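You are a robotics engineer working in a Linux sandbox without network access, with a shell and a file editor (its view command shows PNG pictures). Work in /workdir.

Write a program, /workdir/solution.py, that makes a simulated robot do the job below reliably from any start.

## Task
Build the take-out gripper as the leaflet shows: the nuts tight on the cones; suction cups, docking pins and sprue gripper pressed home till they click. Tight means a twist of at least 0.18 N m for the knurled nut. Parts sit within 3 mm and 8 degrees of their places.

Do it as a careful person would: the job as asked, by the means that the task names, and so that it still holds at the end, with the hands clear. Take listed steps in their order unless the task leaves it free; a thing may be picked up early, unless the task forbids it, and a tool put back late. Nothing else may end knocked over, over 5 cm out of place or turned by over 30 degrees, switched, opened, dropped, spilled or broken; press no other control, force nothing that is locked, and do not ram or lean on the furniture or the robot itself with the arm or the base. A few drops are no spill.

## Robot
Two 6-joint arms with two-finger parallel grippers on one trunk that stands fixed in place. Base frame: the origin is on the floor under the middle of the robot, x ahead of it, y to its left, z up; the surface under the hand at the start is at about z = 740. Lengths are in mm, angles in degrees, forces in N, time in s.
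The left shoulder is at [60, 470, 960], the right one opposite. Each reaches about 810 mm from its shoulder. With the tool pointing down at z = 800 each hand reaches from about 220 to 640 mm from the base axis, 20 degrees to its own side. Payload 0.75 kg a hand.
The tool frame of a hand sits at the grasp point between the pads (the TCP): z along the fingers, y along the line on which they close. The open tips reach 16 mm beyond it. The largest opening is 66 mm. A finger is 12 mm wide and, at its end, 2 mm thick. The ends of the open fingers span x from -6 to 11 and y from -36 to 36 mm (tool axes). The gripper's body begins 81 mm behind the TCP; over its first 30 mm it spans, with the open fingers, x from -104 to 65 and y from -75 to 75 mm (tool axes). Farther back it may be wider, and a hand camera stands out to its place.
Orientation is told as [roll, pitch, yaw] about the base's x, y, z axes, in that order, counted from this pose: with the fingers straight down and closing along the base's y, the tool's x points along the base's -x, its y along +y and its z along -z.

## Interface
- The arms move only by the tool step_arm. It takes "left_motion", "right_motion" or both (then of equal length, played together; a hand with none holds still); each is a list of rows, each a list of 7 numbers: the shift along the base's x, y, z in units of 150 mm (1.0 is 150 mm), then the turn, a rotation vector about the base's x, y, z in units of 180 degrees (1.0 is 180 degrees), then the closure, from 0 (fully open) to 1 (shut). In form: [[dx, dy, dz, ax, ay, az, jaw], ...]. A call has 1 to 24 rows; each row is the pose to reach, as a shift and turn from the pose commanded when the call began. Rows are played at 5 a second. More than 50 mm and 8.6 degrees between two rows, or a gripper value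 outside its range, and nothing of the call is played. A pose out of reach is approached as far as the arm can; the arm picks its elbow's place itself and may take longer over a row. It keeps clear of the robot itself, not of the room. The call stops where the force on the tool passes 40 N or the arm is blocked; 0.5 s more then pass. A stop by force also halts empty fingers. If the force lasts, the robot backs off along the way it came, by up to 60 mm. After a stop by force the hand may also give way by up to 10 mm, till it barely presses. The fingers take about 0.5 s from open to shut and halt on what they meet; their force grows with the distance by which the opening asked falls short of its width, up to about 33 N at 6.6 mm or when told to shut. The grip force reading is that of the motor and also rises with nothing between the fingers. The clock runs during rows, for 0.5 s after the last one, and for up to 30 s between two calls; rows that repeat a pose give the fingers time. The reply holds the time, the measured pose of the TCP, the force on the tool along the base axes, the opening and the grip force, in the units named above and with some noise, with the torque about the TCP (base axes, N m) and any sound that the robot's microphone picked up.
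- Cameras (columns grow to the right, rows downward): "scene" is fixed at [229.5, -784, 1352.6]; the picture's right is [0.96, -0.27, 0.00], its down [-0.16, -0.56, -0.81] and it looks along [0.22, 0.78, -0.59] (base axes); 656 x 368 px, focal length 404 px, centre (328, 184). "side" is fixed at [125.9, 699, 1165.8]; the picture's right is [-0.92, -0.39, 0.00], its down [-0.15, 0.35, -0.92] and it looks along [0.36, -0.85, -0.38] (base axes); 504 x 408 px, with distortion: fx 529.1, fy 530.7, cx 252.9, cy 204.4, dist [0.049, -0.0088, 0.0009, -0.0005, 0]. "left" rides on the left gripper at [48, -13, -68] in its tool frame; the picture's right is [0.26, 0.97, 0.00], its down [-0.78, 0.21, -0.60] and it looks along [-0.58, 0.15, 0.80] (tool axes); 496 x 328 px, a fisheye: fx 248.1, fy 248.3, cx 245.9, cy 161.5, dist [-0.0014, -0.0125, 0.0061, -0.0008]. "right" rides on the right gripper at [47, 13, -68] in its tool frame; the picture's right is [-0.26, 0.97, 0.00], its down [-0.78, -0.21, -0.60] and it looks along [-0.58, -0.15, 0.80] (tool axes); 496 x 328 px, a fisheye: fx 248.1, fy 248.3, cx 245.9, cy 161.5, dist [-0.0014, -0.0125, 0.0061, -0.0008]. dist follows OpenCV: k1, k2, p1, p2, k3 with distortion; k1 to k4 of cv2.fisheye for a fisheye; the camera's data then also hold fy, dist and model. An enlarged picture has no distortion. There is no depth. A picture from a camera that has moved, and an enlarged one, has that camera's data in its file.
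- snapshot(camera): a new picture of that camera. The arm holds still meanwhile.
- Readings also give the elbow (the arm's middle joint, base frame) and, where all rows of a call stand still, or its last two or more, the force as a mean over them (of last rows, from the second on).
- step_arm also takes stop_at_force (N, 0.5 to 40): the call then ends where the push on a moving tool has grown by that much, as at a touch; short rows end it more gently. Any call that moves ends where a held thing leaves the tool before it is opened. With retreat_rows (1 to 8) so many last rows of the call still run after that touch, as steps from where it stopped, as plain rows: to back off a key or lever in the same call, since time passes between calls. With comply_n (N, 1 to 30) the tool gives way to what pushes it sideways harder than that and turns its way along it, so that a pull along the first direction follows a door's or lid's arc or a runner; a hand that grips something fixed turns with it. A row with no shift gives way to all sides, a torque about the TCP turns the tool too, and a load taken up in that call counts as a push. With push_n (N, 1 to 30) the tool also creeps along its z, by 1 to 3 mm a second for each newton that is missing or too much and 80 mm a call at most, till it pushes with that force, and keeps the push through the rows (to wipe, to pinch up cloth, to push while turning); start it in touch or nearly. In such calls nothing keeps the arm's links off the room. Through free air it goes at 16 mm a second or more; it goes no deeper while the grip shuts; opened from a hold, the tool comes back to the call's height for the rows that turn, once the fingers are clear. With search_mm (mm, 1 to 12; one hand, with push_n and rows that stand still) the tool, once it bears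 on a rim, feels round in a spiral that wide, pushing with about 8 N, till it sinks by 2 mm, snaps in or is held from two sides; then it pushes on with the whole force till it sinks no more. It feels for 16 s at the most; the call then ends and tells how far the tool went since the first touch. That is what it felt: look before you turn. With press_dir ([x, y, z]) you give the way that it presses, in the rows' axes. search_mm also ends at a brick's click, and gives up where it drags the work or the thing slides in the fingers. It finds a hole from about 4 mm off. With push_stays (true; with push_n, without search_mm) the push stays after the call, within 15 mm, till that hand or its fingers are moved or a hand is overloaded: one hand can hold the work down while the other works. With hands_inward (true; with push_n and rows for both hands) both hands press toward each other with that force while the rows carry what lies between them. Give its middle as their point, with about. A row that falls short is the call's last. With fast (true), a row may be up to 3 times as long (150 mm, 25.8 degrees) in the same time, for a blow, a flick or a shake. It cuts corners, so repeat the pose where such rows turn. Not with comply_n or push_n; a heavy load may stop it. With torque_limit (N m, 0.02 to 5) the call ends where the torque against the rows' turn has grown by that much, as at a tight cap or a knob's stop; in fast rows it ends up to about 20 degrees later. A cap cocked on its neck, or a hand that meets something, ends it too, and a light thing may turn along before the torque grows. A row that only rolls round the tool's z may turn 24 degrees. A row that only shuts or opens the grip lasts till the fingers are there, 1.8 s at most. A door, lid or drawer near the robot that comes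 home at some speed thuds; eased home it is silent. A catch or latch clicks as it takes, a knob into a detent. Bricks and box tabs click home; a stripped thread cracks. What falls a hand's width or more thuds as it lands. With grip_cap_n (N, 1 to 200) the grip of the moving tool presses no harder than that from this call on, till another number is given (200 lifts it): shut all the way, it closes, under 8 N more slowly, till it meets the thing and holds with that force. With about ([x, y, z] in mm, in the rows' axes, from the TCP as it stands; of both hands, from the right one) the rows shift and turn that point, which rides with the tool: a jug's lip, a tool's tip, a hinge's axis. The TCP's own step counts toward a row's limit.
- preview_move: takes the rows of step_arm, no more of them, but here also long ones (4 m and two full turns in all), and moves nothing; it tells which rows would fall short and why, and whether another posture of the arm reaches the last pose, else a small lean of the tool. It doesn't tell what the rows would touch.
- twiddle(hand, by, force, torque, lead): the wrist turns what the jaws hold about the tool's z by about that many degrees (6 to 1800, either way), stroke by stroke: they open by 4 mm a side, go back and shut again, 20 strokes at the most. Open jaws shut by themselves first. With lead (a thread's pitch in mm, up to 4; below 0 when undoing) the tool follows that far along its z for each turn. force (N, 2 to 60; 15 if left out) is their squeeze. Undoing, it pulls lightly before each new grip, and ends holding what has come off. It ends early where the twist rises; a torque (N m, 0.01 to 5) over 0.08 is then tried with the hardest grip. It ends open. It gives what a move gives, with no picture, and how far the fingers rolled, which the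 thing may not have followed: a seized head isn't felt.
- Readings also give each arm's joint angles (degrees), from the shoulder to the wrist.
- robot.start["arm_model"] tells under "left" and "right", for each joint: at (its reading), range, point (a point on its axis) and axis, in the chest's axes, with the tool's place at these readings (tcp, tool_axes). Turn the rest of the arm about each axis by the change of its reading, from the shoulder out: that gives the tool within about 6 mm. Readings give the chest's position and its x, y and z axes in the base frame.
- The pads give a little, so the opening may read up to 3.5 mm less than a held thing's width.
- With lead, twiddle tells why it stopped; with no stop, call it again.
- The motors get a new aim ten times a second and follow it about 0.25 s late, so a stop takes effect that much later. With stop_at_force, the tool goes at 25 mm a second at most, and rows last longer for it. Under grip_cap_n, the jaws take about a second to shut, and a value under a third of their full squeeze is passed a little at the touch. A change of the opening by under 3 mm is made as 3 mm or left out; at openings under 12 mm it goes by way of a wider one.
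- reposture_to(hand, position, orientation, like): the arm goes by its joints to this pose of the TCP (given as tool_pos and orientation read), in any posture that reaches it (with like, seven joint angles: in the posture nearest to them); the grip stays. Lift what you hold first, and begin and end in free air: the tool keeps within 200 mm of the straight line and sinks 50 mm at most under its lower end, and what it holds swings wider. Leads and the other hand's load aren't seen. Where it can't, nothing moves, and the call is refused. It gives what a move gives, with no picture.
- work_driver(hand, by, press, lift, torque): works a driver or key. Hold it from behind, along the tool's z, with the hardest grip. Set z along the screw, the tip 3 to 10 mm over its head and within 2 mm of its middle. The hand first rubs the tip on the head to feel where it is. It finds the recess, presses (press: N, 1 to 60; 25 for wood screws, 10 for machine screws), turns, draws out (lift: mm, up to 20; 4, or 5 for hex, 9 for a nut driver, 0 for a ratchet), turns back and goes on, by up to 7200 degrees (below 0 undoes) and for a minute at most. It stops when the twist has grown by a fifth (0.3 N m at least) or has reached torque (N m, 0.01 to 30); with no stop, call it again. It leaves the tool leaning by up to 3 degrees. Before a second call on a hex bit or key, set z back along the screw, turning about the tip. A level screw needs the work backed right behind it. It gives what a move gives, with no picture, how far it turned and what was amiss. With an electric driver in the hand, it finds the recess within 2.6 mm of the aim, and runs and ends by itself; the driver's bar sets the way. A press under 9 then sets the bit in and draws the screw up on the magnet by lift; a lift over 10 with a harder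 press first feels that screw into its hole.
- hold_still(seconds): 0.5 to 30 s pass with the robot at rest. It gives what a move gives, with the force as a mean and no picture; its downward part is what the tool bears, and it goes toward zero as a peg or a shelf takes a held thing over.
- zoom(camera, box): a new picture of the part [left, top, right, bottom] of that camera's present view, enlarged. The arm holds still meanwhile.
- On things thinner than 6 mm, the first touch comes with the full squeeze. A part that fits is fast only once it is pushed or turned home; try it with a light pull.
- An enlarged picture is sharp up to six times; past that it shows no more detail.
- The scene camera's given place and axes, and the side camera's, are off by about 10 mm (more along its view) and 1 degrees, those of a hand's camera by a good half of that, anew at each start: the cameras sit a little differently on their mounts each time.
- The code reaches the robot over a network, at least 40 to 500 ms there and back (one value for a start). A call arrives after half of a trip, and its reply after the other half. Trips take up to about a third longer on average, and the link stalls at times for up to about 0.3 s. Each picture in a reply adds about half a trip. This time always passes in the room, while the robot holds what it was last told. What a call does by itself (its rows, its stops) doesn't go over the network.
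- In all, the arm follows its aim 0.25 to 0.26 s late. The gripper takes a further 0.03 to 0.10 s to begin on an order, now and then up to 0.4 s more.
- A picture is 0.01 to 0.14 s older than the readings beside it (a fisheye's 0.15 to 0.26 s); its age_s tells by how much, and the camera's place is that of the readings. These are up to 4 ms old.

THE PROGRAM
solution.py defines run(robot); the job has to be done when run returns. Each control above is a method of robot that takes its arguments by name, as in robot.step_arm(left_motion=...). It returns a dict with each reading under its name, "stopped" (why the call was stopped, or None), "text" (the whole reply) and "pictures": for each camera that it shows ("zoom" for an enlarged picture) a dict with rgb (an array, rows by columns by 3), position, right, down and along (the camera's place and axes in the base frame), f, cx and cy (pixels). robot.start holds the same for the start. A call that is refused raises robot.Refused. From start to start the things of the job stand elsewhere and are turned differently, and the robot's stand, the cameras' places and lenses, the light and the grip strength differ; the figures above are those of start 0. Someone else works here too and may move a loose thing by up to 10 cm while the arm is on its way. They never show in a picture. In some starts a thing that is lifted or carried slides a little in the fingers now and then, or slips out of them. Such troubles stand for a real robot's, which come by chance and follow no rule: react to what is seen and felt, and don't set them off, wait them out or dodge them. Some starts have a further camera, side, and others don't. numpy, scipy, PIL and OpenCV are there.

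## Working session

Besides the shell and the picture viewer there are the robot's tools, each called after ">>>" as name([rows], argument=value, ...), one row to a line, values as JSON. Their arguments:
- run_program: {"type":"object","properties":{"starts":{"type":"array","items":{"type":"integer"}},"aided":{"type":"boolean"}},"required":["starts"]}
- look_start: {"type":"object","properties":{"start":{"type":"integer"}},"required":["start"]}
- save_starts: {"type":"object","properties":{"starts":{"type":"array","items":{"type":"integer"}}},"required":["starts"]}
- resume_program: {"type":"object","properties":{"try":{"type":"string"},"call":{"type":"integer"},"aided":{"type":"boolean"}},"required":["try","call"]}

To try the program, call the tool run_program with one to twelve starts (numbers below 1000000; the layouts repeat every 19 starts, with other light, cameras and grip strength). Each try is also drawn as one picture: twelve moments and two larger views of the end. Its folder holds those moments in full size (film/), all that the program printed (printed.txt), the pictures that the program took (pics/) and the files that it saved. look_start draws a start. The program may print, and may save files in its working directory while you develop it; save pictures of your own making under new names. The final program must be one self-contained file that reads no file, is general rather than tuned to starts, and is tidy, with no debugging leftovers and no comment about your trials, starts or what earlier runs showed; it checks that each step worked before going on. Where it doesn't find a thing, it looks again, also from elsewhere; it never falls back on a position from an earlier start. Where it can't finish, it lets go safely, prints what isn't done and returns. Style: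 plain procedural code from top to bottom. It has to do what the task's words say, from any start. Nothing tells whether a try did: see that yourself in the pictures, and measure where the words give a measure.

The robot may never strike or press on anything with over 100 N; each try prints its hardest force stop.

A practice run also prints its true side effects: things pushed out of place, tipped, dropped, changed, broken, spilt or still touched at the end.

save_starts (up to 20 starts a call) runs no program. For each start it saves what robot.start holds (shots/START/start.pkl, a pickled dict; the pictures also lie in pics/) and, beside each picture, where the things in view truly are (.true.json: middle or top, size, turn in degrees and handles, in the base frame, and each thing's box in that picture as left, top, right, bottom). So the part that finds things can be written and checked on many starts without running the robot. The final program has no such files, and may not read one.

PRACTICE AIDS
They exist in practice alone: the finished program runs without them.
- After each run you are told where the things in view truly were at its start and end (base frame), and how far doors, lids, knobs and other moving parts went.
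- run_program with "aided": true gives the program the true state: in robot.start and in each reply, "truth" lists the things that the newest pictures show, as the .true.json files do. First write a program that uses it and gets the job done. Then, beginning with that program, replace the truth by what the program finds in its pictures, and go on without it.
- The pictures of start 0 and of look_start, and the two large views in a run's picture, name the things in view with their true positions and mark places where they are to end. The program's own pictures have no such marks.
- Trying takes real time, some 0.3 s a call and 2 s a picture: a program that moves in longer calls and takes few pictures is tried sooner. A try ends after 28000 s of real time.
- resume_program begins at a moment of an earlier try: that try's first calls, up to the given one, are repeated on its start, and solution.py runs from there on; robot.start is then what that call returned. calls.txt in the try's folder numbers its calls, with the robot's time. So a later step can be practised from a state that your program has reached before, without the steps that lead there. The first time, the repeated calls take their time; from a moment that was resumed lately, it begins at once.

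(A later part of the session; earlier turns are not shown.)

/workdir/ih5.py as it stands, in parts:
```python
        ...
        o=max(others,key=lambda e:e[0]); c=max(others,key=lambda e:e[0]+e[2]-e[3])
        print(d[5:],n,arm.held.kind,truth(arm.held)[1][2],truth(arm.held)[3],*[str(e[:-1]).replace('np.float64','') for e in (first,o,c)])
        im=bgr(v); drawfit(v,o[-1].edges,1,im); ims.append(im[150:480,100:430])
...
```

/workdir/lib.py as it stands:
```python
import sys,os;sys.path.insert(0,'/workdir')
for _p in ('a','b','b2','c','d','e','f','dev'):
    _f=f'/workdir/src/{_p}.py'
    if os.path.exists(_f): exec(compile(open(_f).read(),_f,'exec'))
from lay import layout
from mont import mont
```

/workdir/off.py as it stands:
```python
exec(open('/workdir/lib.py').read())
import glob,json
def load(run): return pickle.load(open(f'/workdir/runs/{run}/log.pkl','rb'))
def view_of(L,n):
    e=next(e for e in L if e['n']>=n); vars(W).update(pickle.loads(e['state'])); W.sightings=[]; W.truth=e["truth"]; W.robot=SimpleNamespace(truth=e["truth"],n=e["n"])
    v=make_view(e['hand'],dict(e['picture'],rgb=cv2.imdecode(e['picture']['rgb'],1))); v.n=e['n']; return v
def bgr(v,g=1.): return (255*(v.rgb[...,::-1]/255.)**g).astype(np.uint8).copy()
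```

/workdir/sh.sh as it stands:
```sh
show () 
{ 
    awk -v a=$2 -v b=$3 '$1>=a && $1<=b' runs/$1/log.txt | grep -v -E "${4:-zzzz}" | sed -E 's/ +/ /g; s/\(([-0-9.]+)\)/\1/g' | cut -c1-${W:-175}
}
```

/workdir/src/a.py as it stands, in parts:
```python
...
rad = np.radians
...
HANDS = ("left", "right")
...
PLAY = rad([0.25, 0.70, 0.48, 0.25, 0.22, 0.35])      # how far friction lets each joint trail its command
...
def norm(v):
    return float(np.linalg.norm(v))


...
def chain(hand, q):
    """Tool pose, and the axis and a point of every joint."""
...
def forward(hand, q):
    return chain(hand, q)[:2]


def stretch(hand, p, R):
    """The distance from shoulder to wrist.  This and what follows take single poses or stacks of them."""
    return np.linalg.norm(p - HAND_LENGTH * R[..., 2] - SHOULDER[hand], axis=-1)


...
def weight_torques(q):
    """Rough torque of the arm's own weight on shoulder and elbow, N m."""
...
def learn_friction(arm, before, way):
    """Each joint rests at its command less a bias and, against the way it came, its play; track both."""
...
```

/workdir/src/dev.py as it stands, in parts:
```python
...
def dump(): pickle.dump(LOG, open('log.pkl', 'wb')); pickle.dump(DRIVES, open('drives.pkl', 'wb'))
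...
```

```bash
cd /workdir; awk '($1>=771 && $1<=779) || ($1>=953 && $1<=959) || ($1>=970 && $1<=974)' runs/023_start132/texts.txt | cut -c1-230; cat > t13.py <<'E'
from off import *
D=pickle.load(open('runs/023_start132/drives.pkl','rb'))
L=load('023_start132'); view_of(L,772)
for n,hand,before,cmds,goal,q,way,free,push,fr,rest,held in D:
    if 765<=n<=795 or 950<=n<=975:
        print(n,'goal-q',np.degrees(goal-q).round(1),'q',np.degrees(q).round(0),'bias',np.degrees(fr[:,0]).round(1),'play',np.degrees(fr[:,1]).round(2)[:3],'err',(forward(hand,q)[0]-forward(hand,goal)[0]).round(1),'st %.0f'%stretch(hand,*forward(hand,cmds[-1])))
E
python3 t13.py
```

```text
771 t=1444.1 step_arm {'right_motion': (3, [0.0, 0.0, 0.0, 0.0, 0.0, 0.0, 0.394])} stopped=None gap=35.9,40.1 | 
772 t=None zoom {'camera': 'right', 'box': [70.0, 0.0, 420.0, 250.0]} stopped=None gap=None,None | 0.94 times; it has an f, cx and cy of its own
773 t=1447.9 step_arm {'right_motion': (13, [0.059, -0.11, -0.087, -0.039, 0.028, 0.493, 0.394])} stopped=None gap=35.9,40.1 | 
774 t=1449.1 step_arm {'right_motion': (2, [-0.039, 0.042, 0.003, 0.001, 0.003, 0.0, 0.394])} stopped=None gap=35.9,40.1 | 
775 t=1450.2 step_arm {'right_motion': (2, [0.061, -0.018, 0.188, 0.008, -0.01, -0.004, 0.394])} stopped=None gap=35.9,40.1 | 
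776 t=1451.6 step_arm {'right_motion': (2, [-0.039, -0.038, -0.265, -0.011, 0.011, 0.001, 0.394])} stopped=None gap=35.9,40.1 | 
777 t=1453.1 step_arm {'right_motion': (3, [0.0, 0.0, 0.0, 0.0, 0.0, 0.0, 1.0])} stopped=None gap=35.9,21.3 | 
778 t=1454.5 step_arm {'right_motion': (3, [0.0, 0.0, 0.0, 0.0, 0.0, 0.0, 0.526])} stopped=None gap=35.9,31.4 | 
779 t=1456.6 step_arm {'right_motion': (7, [0.019, 0.008, 0.436, 0.007, -0.009, -0.003, 0.526])} stopped=None gap=35.9,31.4 | 
953 t=1786.4 step_arm {'right_motion': (4, [-0.056, -0.037, -0.002, 0.008, -0.004, -0.094, 1.0])} stopped=None gap=35.9,25.9 | 
954 t=1788.0 step_arm {'right_motion': (3, [0.0, 0.0, 0.0, 0.0, 0.0, 0.0, 0.394])} stopped=None gap=35.9,39.7 | 
955 t=1788.9 step_arm {'right_motion': (1, [0.048, -0.017, -0.082, -0.005, 0.007, 0.03, 0.394])} stopped=None gap=35.9,39.7 | 
956 t=1790.1 step_arm {'right_motion': (2, [0.016, -0.003, -0.041, -0.004, 0.002, -0.002, 0.394])} stopped=None gap=35.9,39.7 | 
957 t=1791.2 step_arm {'right_motion': (2, [0.009, 0.016, 0.026, 0.004, 0.0, -0.002, 0.394])} stopped=None gap=35.9,39.7 | 
958 t=1792.4 step_arm {'right_motion': (2, [0.047, 0.028, 0.207, 0.011, -0.015, -0.003, 0.394])} stopped=None gap=35.9,39.7 | 
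959 t=1794.0 step_arm {'right_motion': (3, [0.0, 0.0, 0.0, 0.0, 0.0, 0.0, 1.0])} stopped=None gap=35.9,8.2 | 
970 t=1808.8 step_arm {'right_motion': (2, [0.006, 0.002, -0.026, 0.0, -0.0, -0.002, 0.394])} stopped=None gap=35.9,40.1 | 
971 t=1809.7 step_arm {'right_motion': (1, [0.016, 0.003, 0.004, -0.0, -0.008, 0.006, 0.394])} stopped=None gap=35.9,40.1 | 
972 t=1811.3 step_arm {'right_motion': (3, [0.0, 0.0, 0.0, 0.0, 0.0, 0.0, 1.0])} stopped=None gap=35.9,25.4 | 
973 t=1814.6 step_arm {'right_motion': (13, [-0.089, 0.134, 0.082, 0.051, -0.014, -0.463, 1.0]), 'torque_limit': 0.14} stopped=stopped in row 8 (right hand): the held thing left the tool; the commanded pose is now the measured one
974 t=1816.2 step_arm {'right_motion': (3, [0.0, 0.0, 0.0, 0.0, 0.0, 0.0, 0.394])} stopped=None gap=35.9,40.0 | 
765 goal-q [ 0.   0.9 -1.4 -0.4  0.7  0.6] q [ 37.  62.  38.  31.  59. -69.] bias [-0.1 -1.1  0.7  0.1 -0.1 -0.1] play [0.3 1.1 0.9] err [-0.5 -0.6  2.2] st 591
766 goal-q [ 0.  -0.3  0.3 -0.3 -0.4  0.1] q [ 37.  63.  37.  31.  60. -68.] bias [-0.  -0.2 -0.4 -0.2  0.6  0.4] play [0.3 1.1 0.9] err [-0.9  0.3 -1.1] st 592
767 goal-q [ 0.  -0.3  0.4  0.  -0.5 -0.2] q [ 37.  63.  37.  31.  60. -68.] bias [-0.  -0.4 -0.2 -0.5  0.4  0.5] play [0.3 1.1 0.9] err [-0.7 -0.5 -2. ] st 590
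768 goal-q [ 0.  -0.3  0.3  0.1 -0.3 -0.3] q [ 37.  63.  37.  31.  60. -68.] bias [-0.  -0.5 -0.  -0.4  0.2  0.5] play [0.3 1.1 1. ] err [-0.2 -0.4 -1.6] st 590
770 goal-q [-0.5 -2.8  5.2  0.3 -4.2  1.6] q [ 55.  65.  34. -41.  62.  64.] bias [-0.  -0.6  0.  -0.4  0.1  0.3] play [0.3 1.2 1. ] err [-0.7  0.5 -1.4] st 589
773 goal-q [ 0.1  0.1 -0.3  0.2  0.2  0.2] q [ 36.  63.  37.  31.  59. -68.] bias [-0.  -0.6  0.  -0.4  0.1  0.3] play [0.3 1.2 1. ] err [ 1.  -1.4 -0.5] st 592
774 goal-q [-0.1 -0.1  0.   0.1  0.2  0.2] q [ 37.  63.  37.  31.  60. -68.] bias [ 0.1 -0.5 -0.2 -0.3  0.3  0.5] play [0.3 1.2 1. ] err [-0.3  0.8 -1.1] st 592
775 goal-q [-0.1  0.3  1.2  0.1 -1.  -0.7] q [ 37.  63.  36.  31.  61. -67.] bias [-0.  -0.6 -0.2 -0.3  0.4  0.6] play [0.3 1.2 1. ] err [-0.3  2.7  9.8] st 592
776 goal-q [-0.1  0.4 -3.1 -0.3  1.4  0.6] q [ 37.  62.  40.  31.  58. -69.] bias [-0.  -0.4 -0.2 -0.3 -0.1  0.3] play [0.3 1.1 1. ] err [ -5.2  -3.4 -13. ] st 590
779 goal-q [-0.  -0.6  2.9  0.4 -1.6 -0.5] q [ 36.  60.  35.  30.  64. -65.] bias [-0.  -0.2 -1.2 -0.6  0.7  0.6] play [0.3 1.2 0.8] err [2.7 2.5 9.8] st 592
781 goal-q [-0.1  0.3 -0.5 -0.   0.5 -0.2] q [ 37.  58.  37.  30.  63. -65.] bias [-0.  -0.6  0.1 -0.3  0.1  0.3] play [0.3 1.2 0.7] err [-0.1  0.5  0.7] st 590
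783 goal-q [-0.  -0.1 -0.3 -0.3  0.   0. ] q [ 37.  61.  35.  30.  63. -65.] bias [-0.1 -0.4 -0.3 -0.3  0.5  0.3] play [0.3 1.2 0.6] err [-1.5  0.2 -3.1] st 595
784 goal-q [-0.  -0.2  2.7  0.1 -1.2 -0.4] q [ 37.  61.  32.  30.  65. -65.] bias [-0.1 -0.5 -0.5 -0.3  0.5  0.3] play [0.3 1.2 0.7] err [ 3.   3.2 13.6] st 595
785 goal-q [-0.   0.4 -1.  -0.3 -0.4  0.3] q [ 37.  61.  35.  30.  64. -65.] bias [-0.1 -0.6  1.  -0.2  0.5  0.3] play [0.3 1.2 0.5] err [-3.9 -1.4 -1.6] st 592
786 goal-q [ 0.2 -0.4 -1.1  0.2  0.2 -0.2] q [ 36.  62.  37.  30.  61. -67.] bias [-0.1 -0.4  0.4 -0.4  0.2  0.5] play [0.3 1.2 0.4] err [ -1.3  -4.9 -11.5] st 591
787 goal-q [ 0.2 -0.8  2.  -0.1 -1.  -0.2] q [ 36.  63.  34.  31.  63. -66.] bias [-0.1 -0.6 -0.2 -0.3  0.3  0.4] play [0.3 1.1 0.3] err [2.7 0.6 3.3] st 593
788 goal-q [ 0.   0.4 -0.3 -0.1  0.4  0.2] q [ 37.  62.  36.  31.  61. -67.] bias [ 0.1 -1.   0.9 -0.3 -0.3  0.2] play [0.3 1.2 0.2] err [0.8 0.4 3.5] st 591
795 goal-q [-0.   0.5 -0.7 -0.2  0.5  0.4] q [ 37.  57.  38.  30.  63. -65.] bias [ 0.1 -0.8  0.7 -0.3 -0.1  0.4] play [0.3 1.2 0.2] err [-0.5  0.4  1.4] st 590
950 goal-q [ 0.  -0.2  0.5  0.  -0.4 -0.9] q [ 37.  64.  37.  31.  59. -68.] bias [ 0.5 -2.5  4.4 -0.6 -4.1 -1.1] play [0.3 1.  0.7] err [ 0.2 -0.1 -0.2] st 586
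951 goal-q [ 0.  -0.4  0.5 -0.3 -0.1  0.4] q [ 37.  64.  37.  32.  59. -69.] bias [ 0.6 -2.7  4.9 -0.6 -4.4 -2. ] play [0.3 1.  0.7] err [ 0.5  0.8 -0.8] st 583
953 goal-q [-0.   1.4 -3.1 -0.8  2.7  2. ] q [ 40.  53.  58.  28.  37. -55.] bias [ 0.6 -3.   5.3 -0.6 -4.5 -1.6] play [0.3 1.1 0.8] err [-1.1 -3.1  0.3] st 549
955 goal-q [-0.1  1.4 -2.8 -0.7  1.3  1.1] q [ 38.  55.  54.  30.  44. -61.] bias [ 0.6 -3.   5.3 -0.6 -4.5 -1.6] play [0.3 1.1 0.8] err [-4.1 -2.7  0.5] st 562
956 goal-q [-0.   0.1 -0.9  0.1  0.2  0.4] q [ 38.  57.  52.  29.  45. -60.] bias [ 0.5 -1.9  4.  -1.2 -3.9 -1.1] play [0.3 1.2 0.9] err [-2.4 -2.  -4.8] st 565
957 goal-q [-0.  -0.2 -0.  -0.  -0.1  0.2] q [ 38.  57.  51.  30.  46. -60.] bias [ 0.5 -1.9  3.4 -1.1 -3.8 -0.8] play [0.3 1.2 1. ] err [-0.6 -0.3 -2. ] st 566
958 goal-q [ 0.   0.5  0.6 -0.3  0.5  0.1] q [ 38.  56.  50.  30.  45. -60.] bias [ 0.5 -2.   3.4 -1.1 -3.8 -0.7] play [0.3 1.2 1. ] err [ 4.8  3.  11.5] st 566
961 goal-q [-0.  -0.7  2.   0.2 -1.1 -0.3] q [ 38.  54.  46.  27.  51. -56.] bias [ 0.5 -1.7  3.4 -1.1 -3.6 -0.7] play [0.3 1.1 1. ] err [1.9 2.6 3.5] st 571
963 goal-q [-0.1 -2.   3.8  0.7 -1.6 -1.6] q [ 37.  61.  33.  29.  65. -64.] bias [ 0.5 -2.2  4.1 -1.  -3.9 -0.8] play [0.3 1.2 0.9] err [ 3.1  2.5 -1.7] st 587
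965 goal-q [ 0.   0.5 -3.2 -0.7  1.2  1. ] q [ 37.  61.  37.  30.  62. -66.] bias [ 0.4 -3.8  7.  -0.4 -5.1 -2. ] play [0.3 1.1 0.9] err [ -5.5  -3.  -13. ] st 584
966 goal-q [ 0.1 -0.   0.3 -0.1 -0.8 -0.7] q [ 36.  61.  34.  30.  64. -64.] bias [ 0.4 -3.4  5.4 -0.9 -4.2 -1.2] play [0.3 1.1 0.7] err [-1.  -1.   1.1] st 588
967 goal-q [ 0.1 -0.1 -0.5  0.1  0.1 -0. ] q [ 36.  61.  35.  30.  63. -65.] bias [ 0.4 -3.4  5.6 -0.9 -4.7 -1.6] play [0.3 1.1 0.6] err [-0.2 -2.2 -5.1] st 586
968 goal-q [ 0.   0.4 -0.3  0.6 -0.1 -0.6] q [ 37.  62.  37.  30.  60. -67.] bias [ 0.4 -3.4  5.4 -0.9 -4.6 -1.6] play [0.3 1.1 0.5] err [ 0.6 -1.9  1.3] st 584
971 goal-q [ 0.1  0.   0.   0.  -0.   0.3] q [ 37.  63.  37.  31.  59. -69.] bias [ 0.4 -3.1  5.2 -0.6 -4.7 -1.9] play [0.3 1.1 0.5] err [ 0.5 -0.5  0.3] st 584
```

```bash
cd /workdir; cat t4.py; cat > t14.py <<'E'
from off import *
import re
def data():
    out=[]
    for d in sorted(glob.glob('runs/02[23]_*')):
        try: D=pickle.load(open(d+'/drives.pkl','rb'))
        except: continue
        stop={h:1e9 for h in HANDS}
        for l in open(d+'/texts.txt'):
            if 'stopped=None' not in l and 'step_arm' in l or 'out of reach' in l:
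                h='left' if 'left_motion' in l else 'right'; stop[h]=min(stop[h],int(l.split()[0]))
        for h in HANDS:
            out.append([(n,h,before,cmds[-1],goal,q,way,held,rest) for n,hand,before,cmds,goal,q,way,free,push,fr,rest,held in D if hand==h and n<stop[h] and free and not push])
    return out
if __name__=='__main__':
  S=data(); print(len(S),sum(map(len,S)))
  for j in range(6):
    X=[];Y=[];G=[]
    for g,s in enumerate(S):
        for n,h,b,c,goal,q,way,held,rest in s:
            if way[j] and abs(q[j]-b[j])>rad(0.3):
                t=weight_torques(q); sw=np.degrees(abs(q[j]-b[j]))
                hand=np.sin(q[1]+q[2])*np.cos(q[4])+np.cos(q[1]+q[2])*np.sin(q[4])*np.cos(q[3])
                X.append([1,t[0]-t[1],t[1],hand,way[j],way[j]*t[0],way[j]*(rest==0),way[j]*np.tanh(sw/5),np.sin(q[1]+q[2])*np.sin(q[3])*np.sin(q[4]),np.sin(q[4])*np.cos(q[1]+q[2])+np.cos(q[4])*np.sin(q[1]+q[2])*np.cos(q[3])]); Y.append(np.degrees(c[j]-q[j])); G.append(g)
    X,Y,G=map(np.array,(X,Y,G))
    b=np.linalg.lstsq(X,Y,rcond=None)[0]; r=Y-X@b
    per=np.array([np.linalg.lstsq(X[G==g][:,[0,4]],r[G==g],rcond=None)[0] for g in set(G) if (G==g).sum()>15])
    r2=np.concatenate([r[G==g]-X[G==g][:,[0,4]]@np.linalg.lstsq(X[G==g][:,[0,4]],r[G==g],rcond=None)[0] for g in set(G) if (G==g).sum()>15])
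    np.set_printoptions(precision=3)
    print(j,len(Y),b,'sd',r.std().round(3),'per-run sd',per.std(0),'rest',r2.std().round(3),np.median(abs(r2)).round(3))
E
python3 t14.py
```

```text
exec(open('/workdir/off.py').read())
np.set_printoptions(precision=2)
for r in sorted(glob.glob('/workdir/runs/02[23]_*')):
    D=pickle.load(open(r+'/drives.pkl','rb'))
    stops={h:min([int(l.split()[0]) for l in open(r+'/log.txt') if '!!' in l and h in l]+[9999]) for h in HANDS}
    for hand in HANDS:
        S=[d for d in D if d[1]==hand and d[0]<stops[hand] and d[7] and not d[8]]
        out=[]
        for j in (1,2):
            T=[d for d in S if d[6][j] and abs(d[5][j]-d[2][j])>rad(0.5)]
            if len(T)<12: continue
            A=np.array([[1,d[6][j],weight_torques(d[5])[j-1],d[11]] for d in T]); y=np.degrees([d[3][-1][j]-d[5][j] for d in T])
            x=np.linalg.lstsq(A,y,rcond=None)[0]; x0=np.linalg.lstsq(A[:,:2],y,rcond=None)[0]
            out.append(f'j{j+1} n{len(T)} {x} sd {np.std(y-A@x):.2f} (was {np.std(y-A[:,:2]@x0):.2f}) tq {A[:,2].min():.1f}..{A[:,2].max():.1f}')
        print(r[-12:],hand[0],*out)
48 3175
0 1208 [-0.038 -0.006  0.018 -0.001  0.343 -0.009  0.02  -0.035 -0.019  0.003] sd 0.137 per-run sd [0.035 0.045] rest 0.125 0.068
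1 2602 [-0.046 -0.136 -0.124  0.233  0.179  0.066  0.046 -0.009  0.135 -0.204] sd 0.24 per-run sd [0.074 0.04 ] rest 0.223 0.135
2 2373 [ 0.174 -0.013 -0.181 -0.406  0.271 -0.001  0.14   0.152 -0.223  0.375] sd 0.476 per-run sd [0.155 0.087] rest 0.439 0.247
3 1625 [-0.067  0.005  0.009 -0.059 -0.089  0.012  0.055  0.088  0.461  0.075] sd 0.21 per-run sd [0.057 0.044] rest 0.196 0.116
4 2781 [-0.153  0.01   0.029  0.188 -0.055  0.011  0.077  0.036  0.151 -0.462] sd 0.318 per-run sd [0.085 0.051] rest 0.301 0.19
5 2016 [ 0.038 -0.011 -0.004  0.45  -0.06   0.022  0.093  0.165  0.166 -0.371] sd 0.271 per-run sd [0.09  0.056] rest 0.25 0.163
```

```bash
cd /workdir; cat > t15.py <<'E'
from t14 import *
S=data(); np.set_printoptions(precision=2)
rows=[]
for g,s in enumerate(S):
    for n,h,b,c,goal,q,way,held,rest in s:
        p,R,axes,piv=chain(h,c); J=np.vstack([np.cross(axes,p-piv).T,axes.T])
        rows.append(SimpleNamespace(g=g,n=n,h=h,lag=np.degrees(c-q),way=way,sw=np.degrees(q-b),q=q,Ji=np.linalg.inv(J),rest=rest,held=held,st=stretch(h,p,R),t=weight_torques(q)))
def feats(r,j): return [1,r.t[0] if j==1 else r.t[1],r.way[j],r.way[j]*(r.t[0] if j==1 else r.t[1])]
B={}
for j in range(6):
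    T=[r for r in rows if r.way[j] and abs(r.sw[j])>0.3]
    X=np.array([feats(r,j) for r in T]); Y=np.array([r.lag[j] for r in T]); w=np.ones(len(Y))
    for _ in range(6):
        b=np.linalg.lstsq(X*w[:,None],Y*w,rcond=None)[0]; e=Y-X@b; w=1/np.sqrt(1+(e/0.15)**2)
    B[j]=b; print(j,b)
    for lo,hi in ((0.3,1),(1,3),(3,10),(10,200)):
        m=np.array([lo<=abs(r.sw[j])<hi for r in T]); ew=e*np.array([r.way[j] for r in T]); print('    sweep',lo,hi,m.sum(),'mean(way*e) %.2f sd %.2f mad %.2f'%(ew[m].mean(),e[m].std(),np.median(abs(e[m]))))
    for lo,hi in ((0,500),(500,560),(560,585),(585,620)):
        m=np.array([lo<=r.st<hi for r in T]); print('    stretch',lo,hi,m.sum(),'mean %.2f sd %.2f mad %.2f'%(e[m].mean(),e[m].std(),np.median(abs(e[m]))))
    print('    autocorr',np.corrcoef(e[1:],e[:-1])[0,1])
for g in (5,20,33):
    print([ (r.n,int(r.way[2]),round(r.lag[2]-np.dot(feats(r,2),B[2]),2),int(r.st)) for r in rows if r.g==g and r.way[2] and abs(r.sw[2])>0.3][:60].__repr__().replace('np.float64',''))
E
python3 t15.py
```

```text
0 [-0.03  0.01  0.21  0.01]
    sweep 0.3 1 127 mean(way*e) 0.01 sd 0.10 mad 0.06
    sweep 1 3 47 mean(way*e) 0.03 sd 0.10 mad 0.07
    sweep 3 10 192 mean(way*e) 0.01 sd 0.10 mad 0.07
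    sweep 10 200 842 mean(way*e) 0.00 sd 0.15 mad 0.08
    stretch 0 500 445 mean 0.01 sd 0.19 mad 0.10
    stretch 500 560 195 mean -0.00 sd 0.11 mad 0.06
    stretch 560 585 211 mean 0.00 sd 0.12 mad 0.07
    stretch 585 620 357 mean -0.01 sd 0.09 mad 0.06
    autocorr 0.04714466397328452
1 [-0.01 -0.13  0.19  0.07]
    sweep 0.3 1 643 mean(way*e) 0.00 sd 0.24 mad 0.14
    sweep 1 3 878 mean(way*e) 0.03 sd 0.25 mad 0.15
    sweep 3 10 397 mean(way*e) -0.03 sd 0.25 mad 0.13
    sweep 10 200 684 mean(way*e) -0.02 sd 0.24 mad 0.14
    stretch 0 500 876 mean -0.00 sd 0.16 mad 0.10
    stretch 500 560 563 mean -0.00 sd 0.22 mad 0.14
    stretch 560 585 639 mean 0.01 sd 0.27 mad 0.19
    stretch 585 620 524 mean 0.04 sd 0.32 mad 0.20
    autocorr 0.346424925002254
2 [ 0.08 -0.16  0.15  0.06]
    sweep 0.3 1 774 mean(way*e) -0.02 sd 0.42 mad 0.22
    sweep 1 3 565 mean(way*e) -0.08 sd 0.54 mad 0.33
    sweep 3 10 293 mean(way*e) 0.10 sd 0.59 mad 0.41
    sweep 10 200 741 mean(way*e) 0.01 sd 0.45 mad 0.22
    stretch 0 500 662 mean 0.03 sd 0.24 mad 0.15
    stretch 500 560 465 mean -0.03 sd 0.37 mad 0.22
    stretch 560 585 686 mean -0.07 sd 0.55 mad 0.36
    stretch 585 620 560 mean -0.15 sd 0.66 mad 0.46
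    autocorr 0.2853307670648733
3 [-0.2   0.05 -0.09  0.04]
    sweep 0.3 1 753 mean(way*e) -0.03 sd 0.22 mad 0.14
    sweep 1 3 241 mean(way*e) -0.06 sd 0.27 mad 0.17
    sweep 3 10 91 mean(way*e) -0.02 sd 0.21 mad 0.11
    sweep 10 200 540 mean(way*e) 0.13 sd 0.27 mad 0.17
    stretch 0 500 551 mean -0.02 sd 0.25 mad 0.14
    stretch 500 560 337 mean -0.04 sd 0.25 mad 0.15
    stretch 560 585 363 mean -0.03 sd 0.24 mad 0.16
    stretch 585 620 374 mean 0.08 sd 0.23 mad 0.15
    autocorr 0.29900360402275156
4 [ 0.06 -0.02 -0.04  0.03]
    sweep 0.3 1 500 mean(way*e) 0.01 sd 0.32 mad 0.20
    sweep 1 3 969 mean(way*e) 0.02 sd 0.33 mad 0.21
    sweep 3 10 655 mean(way*e) -0.00 sd 0.32 mad 0.17
    sweep 10 200 657 mean(way*e) 0.02 sd 0.32 mad 0.20
    stretch 0 500 888 mean -0.04 sd 0.23 mad 0.16
    stretch 500 560 587 mean 0.00 sd 0.27 mad 0.17
    stretch 560 585 739 mean -0.01 sd 0.37 mad 0.24
    stretch 585 620 567 mean 0.08 sd 0.41 mad 0.27
    autocorr 0.2505414949802187
5 [-0.02 -0.    0.12  0.04]
    sweep 0.3 1 455 mean(way*e) -0.04 sd 0.26 mad 0.17
    sweep 1 3 315 mean(way*e) -0.07 sd 0.32 mad 0.22
    sweep 3 10 179 mean(way*e) -0.11 sd 0.31 mad 0.24
    sweep 10 200 875 mean(way*e) 0.01 sd 0.25 mad 0.15
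    stretch 0 500 636 mean 0.03 sd 0.32 mad 0.19
    stretch 500 560 448 mean 0.01 sd 0.29 mad 0.20
    stretch 560 585 494 mean -0.05 sd 0.30 mad 0.21
    stretch 585 620 438 mean 0.01 sd 0.21 mad 0.14
    autocorr 0.2537642137904563
[(4, -1, (0.27), 591), (6, 1, (-0.33), 507), (8, 1, (0.16), 500), (10, 1, (-0.34), 483), (12, 1, (0.13), 378), (15, -1, (0.22), 484), (18, 1, (0.12), 410), (20, -1, (-1.48), 592), (22, 1, (0.2), 503), (24, 1, (0.26), 291), (26, 1, (-0.31), 287), (330, -1, (-1.52), 584), (332, -1, (-0.58), 586), (333, 1, (0.11), 583), (336, 1, (0.06), 581), (341, -1, (-0.25), 584), (344, 1, (-1.44), 564), (346, -1, (-0.72), 567), (347, 1, (-0.54), 564), (348, 1, (-0.73), 563), (362, -1, (-1.22), 562), (363, -1, (-0.48), 567), (367, 1, (-0.28), 503), (369, 1, (-0.07), 500), (372, 1, (-0.23), 496), (376, 1, (-0.46), 494), (381, 1, (-0.27), 494), (382, 1, (-0.94), 494), (383, -1, (-0.23), 498), (384, 1, (-0.52), 494), (401, 1, (-0.2), 494), (402, 1, (-0.46), 494), (412, 1, (-0.18), 494), (417, 1, (-0.0), 493), (419, 1, (-0.45), 492), (420, -1, (-0.07), 495)]
[(3, 1, (0.06), 283), (26, -1, (0.02), 592), (30, -1, (0.15), 593), (32, 1, (-0.11), 586), (34, 1, (-0.21), 488), (37, -1, (-0.44), 591), (40, 1, (0.1), 412), (42, -1, (-0.6), 592), (44, 1, (0.29), 499), (46, 1, (0.05), 288), (48, 1, (-0.0), 284), (151, -1, (0.11), 513), (153, 1, (0.02), 509), (154, 1, (-0.33), 509), (155, -1, (-0.15), 511), (156, -1, (0.2), 512), (157, 1, (-0.31), 509), (163, -1, (0.16), 511), (165, 1, (-0.21), 566), (167, 1, (-0.06), 564), (178, -1, (0.1), 567), (180, 1, (-0.02), 563), (193, -1, (0.27), 557), (194, -1, (0.3), 566), (196, 1, (0.24), 285), (347, -1, (-0.19), 440), (349, -1, (0.19), 441), (350, 1, (0.01), 437), (360, 1, (0.17), 580), (362, 1, (1.13), 577), (378, -1, (0.56),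 579), (380, 1, (0.7), 574), (392, -1, (0.18), 578), (394, 1, (-0.06), 575), (406, -1, (0.3), 574), (407, -1, (0.22), 578), (409, 1, (-0.12), 283), (634, -1, (-0.35), 455), (636, 1, (-0.12), 450), (648, 1, (0.41), 565), (650, 1, (0.68), 562), (662, -1, (0.0), 566), (664, 1, (-0.12), 562), (675, -1, (0.47), 563), (676, -1, (0.4), 566), (678, 1, (0.1), 283), (1200, 1, (0.22), 577), (1203, 1, (0.6), 574), (1205, 1, (0.19), 574), (1206, 1, (0.02), 570), (1211, -1, (0.82), 573), (1212, -1, (0.22), 575), (1215, 1, (0.64), 564), (1217, 1, (0.88), 555), (1230, -1, (0.8), 557), (1232, 1, (0.35), 553), (1265, 1, (0.43), 552), (1282, -1, (0.91), 555), (1284, 1, (0.29), 497), (1302, -1, (0.26), 499)]
[(4, -1, (-0.02), 591), (6, 1, (-0.3), 559), (8, 1, (0.26), 551), (10, 1, (0.49), 534), (12, 1, (0.37), 431), (15, 1, (0.35), 533), (18, 1, (-0.04), 408), (20, -1, (-0.57), 591), (22, 1, (0.36), 499), (24, 1, (-0.2), 288), (93, 1, (0.32), 533), (96, 1, (0.3), 531), (97, -1, (0.79), 533), (98, 1, (0.39), 530), (106, 1, (-0.43), 589), (108, 1, (0.72), 585), (122, -1, (0.07), 587), (124, 1, (0.18), 582), (142, -1, (0.24), 585), (144, 1, (-0.69), 584), (155, -1, (0.04), 578), (156, -1, (-0.98), 586), (158, 1, (0.1), 291), (263, -1, (0.06), 555), (266, 1, (0.24), 551), (267, 1, (-0.17), 547), (276, 1, (0.32), 546), (277, 1, (0.02), 546), (284, 1, (0.27), 546), (287, -1, (0.45), 548), (305, -1, (0.54), 547), (310, 1, (0.14), 545)]
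```

```bash
cd /workdir; cat > t16.py <<'E'
from t14 import *
S=data(); np.set_printoptions(precision=2)
rows=[]
for g,s in enumerate(S):
    run=[]
    for n,h,b,c,goal,q,way,held,rest in s:
        p,R,axes,piv=chain(h,c); J=np.vstack([np.cross(axes,p-piv).T,axes.T])
        run.append(SimpleNamespace(g=g,n=n,h=h,c=c,before=b,lag=c-q,way=way,sw=np.abs(q-b),q=q,J=J,Ji=np.linalg.inv(J),rest=rest,held=held,st=stretch(h,p,R),t=weight_torques(q),z=p[2]))
    rows.append(run)
pickle.dump(rows,open('rows.pkl','wb'))
E
python3 t16.py; cat > t17.py <<'E'
from off import *
rows=pickle.load(open('rows.pkl','rb')); np.set_printoptions(precision=2)
def score(name,f):
    E=[];ST=[]
    for run in rows:
        for r,pred in zip(run,f(run)):
            m=(r.way!=0)&(r.sw>rad(0.1))
            if r.z<900 and m.any(): E.append(r.J[:3]@((r.lag-pred)*m)); ST.append(r.st)
    E=np.array(E); ST=np.array(ST); d=np.linalg.norm(E,axis=1); xy=np.linalg.norm(E[:,:2],axis=1)
    print(f'{name:40s} all',np.percentile(d,[50,90,99]),'xy',np.percentile(xy,[50,90,99]),'z',np.percentile(abs(E[:,2]),[50,90,99]),'far',np.percentile(d[ST>575],[50,90,99]), 'mean %.3f'%d.mean())
def current(run):
    arm=SimpleNamespace(friction=np.column_stack([0*PLAY,PLAY]),doubt=np.array([np.diag([rad(0.5),0.25*p])**2 for p in PLAY]))
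    for r in run:
        yield arm.friction[:,0]+r.way*arm.friction[:,1]
        arm.q,arm.command=r.q,r.c; learn_friction(arm,r.before,r.way)
def sag(r): return rad(np.array([0,-0.13*r.t[0],0.08-0.16*r.t[1],0,0,0]))
def play(r): return rad(np.array([0.3,0.19+0.07*r.t[0],0.42,0.09,0.09,0.3]))
def ff(run):
    for r in run: yield sag(r)+r.way*play(r)
def kal(qc=0.3,qa=0.05,qj=0.01,rc=0.7,ra=0.15,rj=0.08,p0=0.2,pj=0.1,qs=0.0,ps=0.02):
  def f(run):
    x=np.zeros(20); P=np.diag(np.r_[[0.5]*3,[rad(0.1)]*3,[rad(pj)]*6,[p0]*6,[ps]*2]**2)
    for r in run:
        Hs=np.zeros((6,2)); Hs[1,0],Hs[2,1]=rad(r.t)
        H=np.hstack([r.Ji,np.eye(6),np.diag(r.way*np.maximum(play(r),rad(0.2))),Hs]); base=sag(r)+r.way*play(r)
        pred=base+H@x
        yield pred
        k=1+qs*r.sw[:3].sum()
        P=P+k*np.diag(np.r_[[qc]*3,[rad(qa)]*3,[rad(qj)]*6,[0.005]*6,0,0]**2)
        m=(r.way!=0)&(r.sw>rad(0.1))
        if not m.any(): continue
        Rn=(r.Ji@np.diag(np.r_[[rc]*3,[rad(ra)]*3]**2)@r.Ji.T+np.eye(6)*rad(rj)**2)[np.ix_(m,m)]
        e=(r.lag-pred)[m]; Sg=H[m]@P@H[m].T+Rn
        Sg=Sg+Rn*max(0,e@np.linalg.solve(Sg,e)/(3*m.sum())-1)
        K=P@H[m].T@np.linalg.inv(Sg); x=x+K@e; P=P-K@H[m]@P
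  return f
if __name__=='__main__':
  score('current',current); score('ff',ff); score('kal',kal())
  for k,vs in dict(qc=(0,0.1,0.6),qa=(0,0.02,0.1),qj=(0,0.03),rc=(0.3,1.5),ra=(0.05,0.3),rj=(0.04,0.16),p0=(0.05,0.5),qs=(3,),ps=(0.,0.05)).items():
    for v in vs: score(f'{k}={v}',kal(**{k:v}))
E
python3 t17.py
```

```text
current                                  all [ 1.67  5.06 16.4 ] xy [1.02 2.79 6.14] z [ 1.1   4.38 15.49] far [ 1.9   5.64 17.8 ] mean 2.581
ff                                       all [1.73 3.73 7.02] xy [1.05 2.4  3.93] z [1.14 3.11 6.22] far [2.54 4.72 7.97] mean 2.051
kal                                      all [1.23 2.92 6.08] xy [0.82 1.96 3.5 ] z [0.67 2.29 5.37] far [1.42 3.75 7.33] mean 1.531
qc=0                                     all [1.22 2.93 5.95] xy [0.83 1.96 3.41] z [0.66 2.26 5.37] far [1.37 3.79 7.31] mean 1.527
qc=0.1                                   all [1.2  2.9  5.99] xy [0.82 1.93 3.5 ] z [0.66 2.25 5.34] far [1.36 3.75 7.15] mean 1.512
qc=0.6                                   all [1.27 3.02 6.24] xy [0.84 2.07 3.61] z [0.69 2.38 5.24] far [1.44 3.83 7.48] mean 1.583
qa=0                                     all [1.26 2.99 6.15] xy [0.83 1.97 3.45] z [0.68 2.28 5.31] far [1.42 3.72 7.37] mean 1.538
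qa=0.02                                  all [1.24 2.95 6.15] xy [0.82 1.98 3.43] z [0.67 2.31 5.36] far [1.4  3.79 7.3 ] mean 1.533
qa=0.1                                   all [1.24 2.92 6.  ] xy [0.81 1.98 3.51] z [0.67 2.29 5.31] far [1.43 3.76 7.2 ] mean 1.535
qj=0                                     all [1.23 2.91 6.09] xy [0.82 1.96 3.47] z [0.67 2.26 5.37] far [1.4  3.78 7.31] mean 1.526
qj=0.03                                  all [1.23 2.98 6.1 ] xy [0.83 2.02 3.57] z [0.67 2.35 5.37] far [1.43 3.75 7.39] mean 1.556
rc=0.3                                   all [1.25 2.95 5.96] xy [0.83 1.97 3.6 ] z [0.68 2.31 5.25] far [1.42 3.83 7.4 ] mean 1.549
rc=1.5                                   all [1.23 2.92 6.06] xy [0.82 2.   3.51] z [0.67 2.26 5.49] far [1.36 3.71 7.29] mean 1.534
ra=0.05                                  all [1.25 2.97 6.07] xy [0.82 2.01 3.48] z [0.67 2.3  5.36] far [1.45 3.81 7.2 ] mean 1.550
ra=0.3                                   all [1.23 2.94 6.06] xy [0.82 1.95 3.44] z [0.67 2.28 5.38] far [1.41 3.69 7.35] mean 1.528
rj=0.04                                  all [1.24 2.92 6.07] xy [0.84 1.99 3.56] z [0.67 2.32 5.37] far [1.41 3.73 7.36] mean 1.549
rj=0.16                                  all [1.21 2.94 6.11] xy [0.82 1.95 3.48] z [0.65 2.24 5.31] far [1.39 3.9  7.2 ] mean 1.515
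p0=0.05                                  all [1.23 3.   6.1 ] xy [0.85 2.06 3.67] z [0.66 2.23 5.36] far [1.37 3.9  7.3 ] mean 1.540
p0=0.5                                   all [1.25 2.97 6.05] xy [0.82 1.95 3.48] z [0.68 2.29 5.26] far [1.42 3.69 7.27] mean 1.543
qs=3                                     all [1.25 3.01 6.09] xy [0.83 2.03 3.57] z [0.68 2.32 5.37] far [1.42 3.85 7.39] mean 1.565
ps=0.0                                   all [1.24 2.92 6.09] xy [0.82 1.96 3.5 ] z [0.68 2.33 5.39] far [1.39 3.75 7.28] mean 1.539
ps=0.05                                  all [1.23 2.93 6.1 ] xy [0.82 1.97 3.5 ] z [0.67 2.27 5.35] far [1.42 3.75 7.33] mean 1.531
```

```bash
cd /workdir; cat > t18.py <<'E'
from t17 import *
def kal2(cart=1,qc=0.1,qa=0.03,qj=0.01,rc=0.7,ra=0.15,rj=0.12,p0=0.2,pj=0.1,pc=0.5,tool=1,gate=1):
  def f(run):
    x=np.zeros(18); P=np.diag(np.r_[[pc*cart]*3,[rad(0.1)*cart]*3,[rad(pj)]*6,[p0]*6]**2)
    for r in run:
        Ji=r.Ji.copy()
        if tool: Ji[:,3:]=Ji[:,3:]@forward(r.h,r.c)[1]
        H=np.hstack([Ji,np.eye(6),np.diag(r.way*np.maximum(play(r),rad(0.2)))]); base=sag(r)+r.way*play(r)
        pred=base+H@x
        yield pred
        P=P+np.diag(np.r_[[qc*cart]*3,[rad(qa)*cart]*3,[rad(qj)]*6,[0.005]*6]**2)
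        m=(r.way!=0)&(r.sw>rad(0.1))
        if not m.any(): continue
        Rn=(r.Ji@np.diag(np.r_[[rc]*3,[rad(ra)]*3]**2)@r.Ji.T+np.eye(6)*rad(rj)**2)[np.ix_(m,m)]
        e=(r.lag-pred)[m]; Sg=H[m]@P@H[m].T+Rn
        if gate: Sg=Sg+Rn*max(0,e@np.linalg.solve(Sg,e)/(3*m.sum())-1)
        K=P@H[m].T@np.linalg.inv(Sg); x=x+K@e; P=P-K@H[m]@P
    X.append(x)
  return f
X=[]
for kw in (dict(),dict(tool=0),dict(cart=0),dict(cart=0,qj=0.03),dict(cart=0,qj=0.02,pj=0.2),dict(pj=0,qj=0),dict(pj=0,qj=0,p0=0.4),dict(gate=0),dict(pc=1.5)):
    X.clear(); f=kal2(**kw); score(str(kw),lambda run:list(f(run))); 
    if not kw: print(np.array(X).mean(0)*np.r_[1,1,1,[57.3]*9,[1]*6],'\n',np.array(X).std(0)*np.r_[1,1,1,[57.3]*9,[1]*6])
E
python3 t18.py
```

```text
{}                                       all [1.21 2.94 6.05] xy [0.81 1.94 3.46] z [0.65 2.3  5.32] far [1.36 3.91 7.02] mean 1.517
[ 0.06  0.01 -0.07 -0.01 -0.03 -0.12  0.02 -0.09  0.    0.    0.01 -0.01 -0.14 -0.08 -0.06  0.02 -0.03 -0.08] 
 [0.52 0.49 0.39 0.1  0.11 0.11 0.03 0.04 0.05 0.06 0.04 0.02 0.09 0.03 0.1  0.09 0.08 0.1 ]
{'tool': 0}                              all [1.22 2.93 6.02] xy [0.82 1.93 3.44] z [0.65 2.28 5.42] far [1.35 3.87 7.03] mean 1.518
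{'cart': 0}                              all [1.25 3.   6.1 ] xy [0.85 2.04 3.57] z [0.68 2.3  5.37] far [1.35 3.82 7.08] mean 1.570
{'cart': 0, 'qj': 0.03}                  all [1.23 2.98 6.2 ] xy [0.84 2.07 3.52] z [0.67 2.27 5.31] far [1.36 3.78 7.16] mean 1.548
{'cart': 0, 'qj': 0.02, 'pj': 0.2}       all [1.24 3.   6.15] xy [0.84 2.08 3.58] z [0.68 2.25 5.36] far [1.33 3.82 7.2 ] mean 1.552
{'pj': 0, 'qj': 0}                       all [1.26 2.97 5.99] xy [0.81 1.92 3.42] z [0.7  2.4  5.42] far [1.39 3.9  6.9 ] mean 1.554
{'pj': 0, 'qj': 0, 'p0': 0.4}            all [1.26 2.95 5.91] xy [0.82 1.91 3.37] z [0.72 2.44 5.38] far [1.4  3.87 6.69] mean 1.558
{'gate': 0}                              all [1.21 2.93 6.07] xy [0.81 1.93 3.46] z [0.66 2.3  5.32] far [1.37 3.91 7.02] mean 1.518
{'pc': 1.5}                              all [1.21 2.95 6.03] xy [0.81 1.95 3.46] z [0.65 2.3  5.33] far [1.37 3.92 7.11] mean 1.519
```

```bash
cd /workdir; . ./sh.sh; W=220; tail -32 runs/023_start114/log.txt | grep -v -E "creep|steer" | sed -E 's/ +/ /g' | cut -c1-220; echo; tail -22 runs/023_start123/log.txt | grep -v -E "creep|steer" | sed -E 's/ +/ /g' | cut -c1-220
```

```text
 175 327 entering 51.9 err [-0.6 -0.9 -4.7] [-1.4, -1.8, 1.4] 1.5
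 177 329 sunk 48.4 err [ 0.1 -0.4 -8.1] [0.7, 0.5, 1.4]
 180 334 lowered 1.1 err [-0.2 0. 0.7] F [2.3 1.7 0.1] Tz -0.07 gap 34.6
 184 339 in place cone (([0. , 0.4, 0.8]), (0.81), (52), (0.94)) ('TRUE', [413.0, -103.0, 801.0], -119.0, 0)
 184 339 confirm 1.0 0.94
 184 339 plan cone [339.2 40.9 762. ] [ 0. -0. -1.] [ 42. -43.5 0. ] right score -7.2 shift None z [ 0.5 0.4 -0.7] (([-150., 60., -32.]), ([0., 1., 0.]))
 187 376 inspect cone [339.2 40.9 762. ] (([0.4, 0. , 0. ]), (1.0), 1.7, (1.0), (0.92), (0.06)) ('TRUE', [341.0, 40.0, 751.0], -132.0, 180)
 196 409 down err [ 0.3 -0.1 -0.2] F [-1.5 -1.7 1.2] Tz 0.01 gap 44.9
 197 410 shut err [0.9 0.6 0.3] F [0. 0.2 1.6] Tz 0.07 gap 33.7
 200 413 inhand cone [6.9 0. 2.7] (([1.2, 1.1, 0.6]), ([0.2, 1.9, 0.1]), (0.92), (69)) None
 204 426 inhand cone [8.1 1.1 3.3] (([-0.3, -0.3, 0.5]), ([-0.1, -0.1, -0.1]), (0.84), (64)) None
 204 426 TROUBLE the cone can't be brought to its place as it is held
 206 430 TROUBLE no place was found for the cone in the hand
 208 436 TROUBLE no place was found for the cone in the hand
 210 443 TROUBLE no place was found for the cone in the hand
 212 449 TROUBLE no place was found for the cone in the hand
 213 454 TROUBLE no place was found for the cone in the hand
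 214 458 TROUBLE no place was found for the cone in the hand
 215 462 TROUBLE no place was found for the cone in the hand
 216 467 TROUBLE no place was found for the cone in the hand
 217 471 TROUBLE no place was found for the cone in the hand
 218 475 TROUBLE no place was found for the cone in the hand
 219 479 TROUBLE no place was found for the cone in the hand
 219 479 TROUBLE no place was found for the cone in the hand

 140 241 inspect cone [342.6 167.1 740. ] (([-0., -0., 0.]), (0.87), 2.1, (1.0), (0.88), (0.07)) ('TRUE', [346.0, 161.0, 751.0], 7.0, 0)
 148 252 down err [-0.3 -0.5 -0.9] F [-1.9 1.8 2.1] Tz -0.02 gap 44.8
 149 253 shut err [ 0.1 -0.7 -1.1] F [-1.8 1.4 2.8] Tz -0.09 gap 34.7
 152 256 inhand cone [ 8.1 0. 17.7] (([ 0.4, -0.3, 1. ]), ([ 0.1, -0.7, -0.1]), (0.57), (17)) None
 152 256 INHAND other [-16.8 -0.2 -13.4] [ 0.1 -1. -0.1] 0.73 ('TRUE', [346.0, 160.0, 797.0], 7.0, 0)
 152 256 TROUBLE the cone can't be brought to its place as it is held
 154 260 TROUBLE no place was found for the cone in the hand
 156 266 TROUBLE no place was found for the cone in the hand
 158 273 TROUBLE no place was found for the cone in the hand
 159 277 TROUBLE no place was found for the cone in the hand
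 160 281 TROUBLE no place was found for the cone in the hand
 161 284 TROUBLE no place was found for the cone in the hand
 162 288 TROUBLE no place was found for the cone in the hand
 163 292 TROUBLE no place was found for the cone in the hand
 164 296 TROUBLE no place was found for the cone in the hand
 165 299 TROUBLE no place was found for the cone in the hand
 166 304 TROUBLE no place was found for the cone in the hand
 167 308 TROUBLE no place was found for the cone in the hand
 167 308 TROUBLE no place was found for the cone in the hand
```

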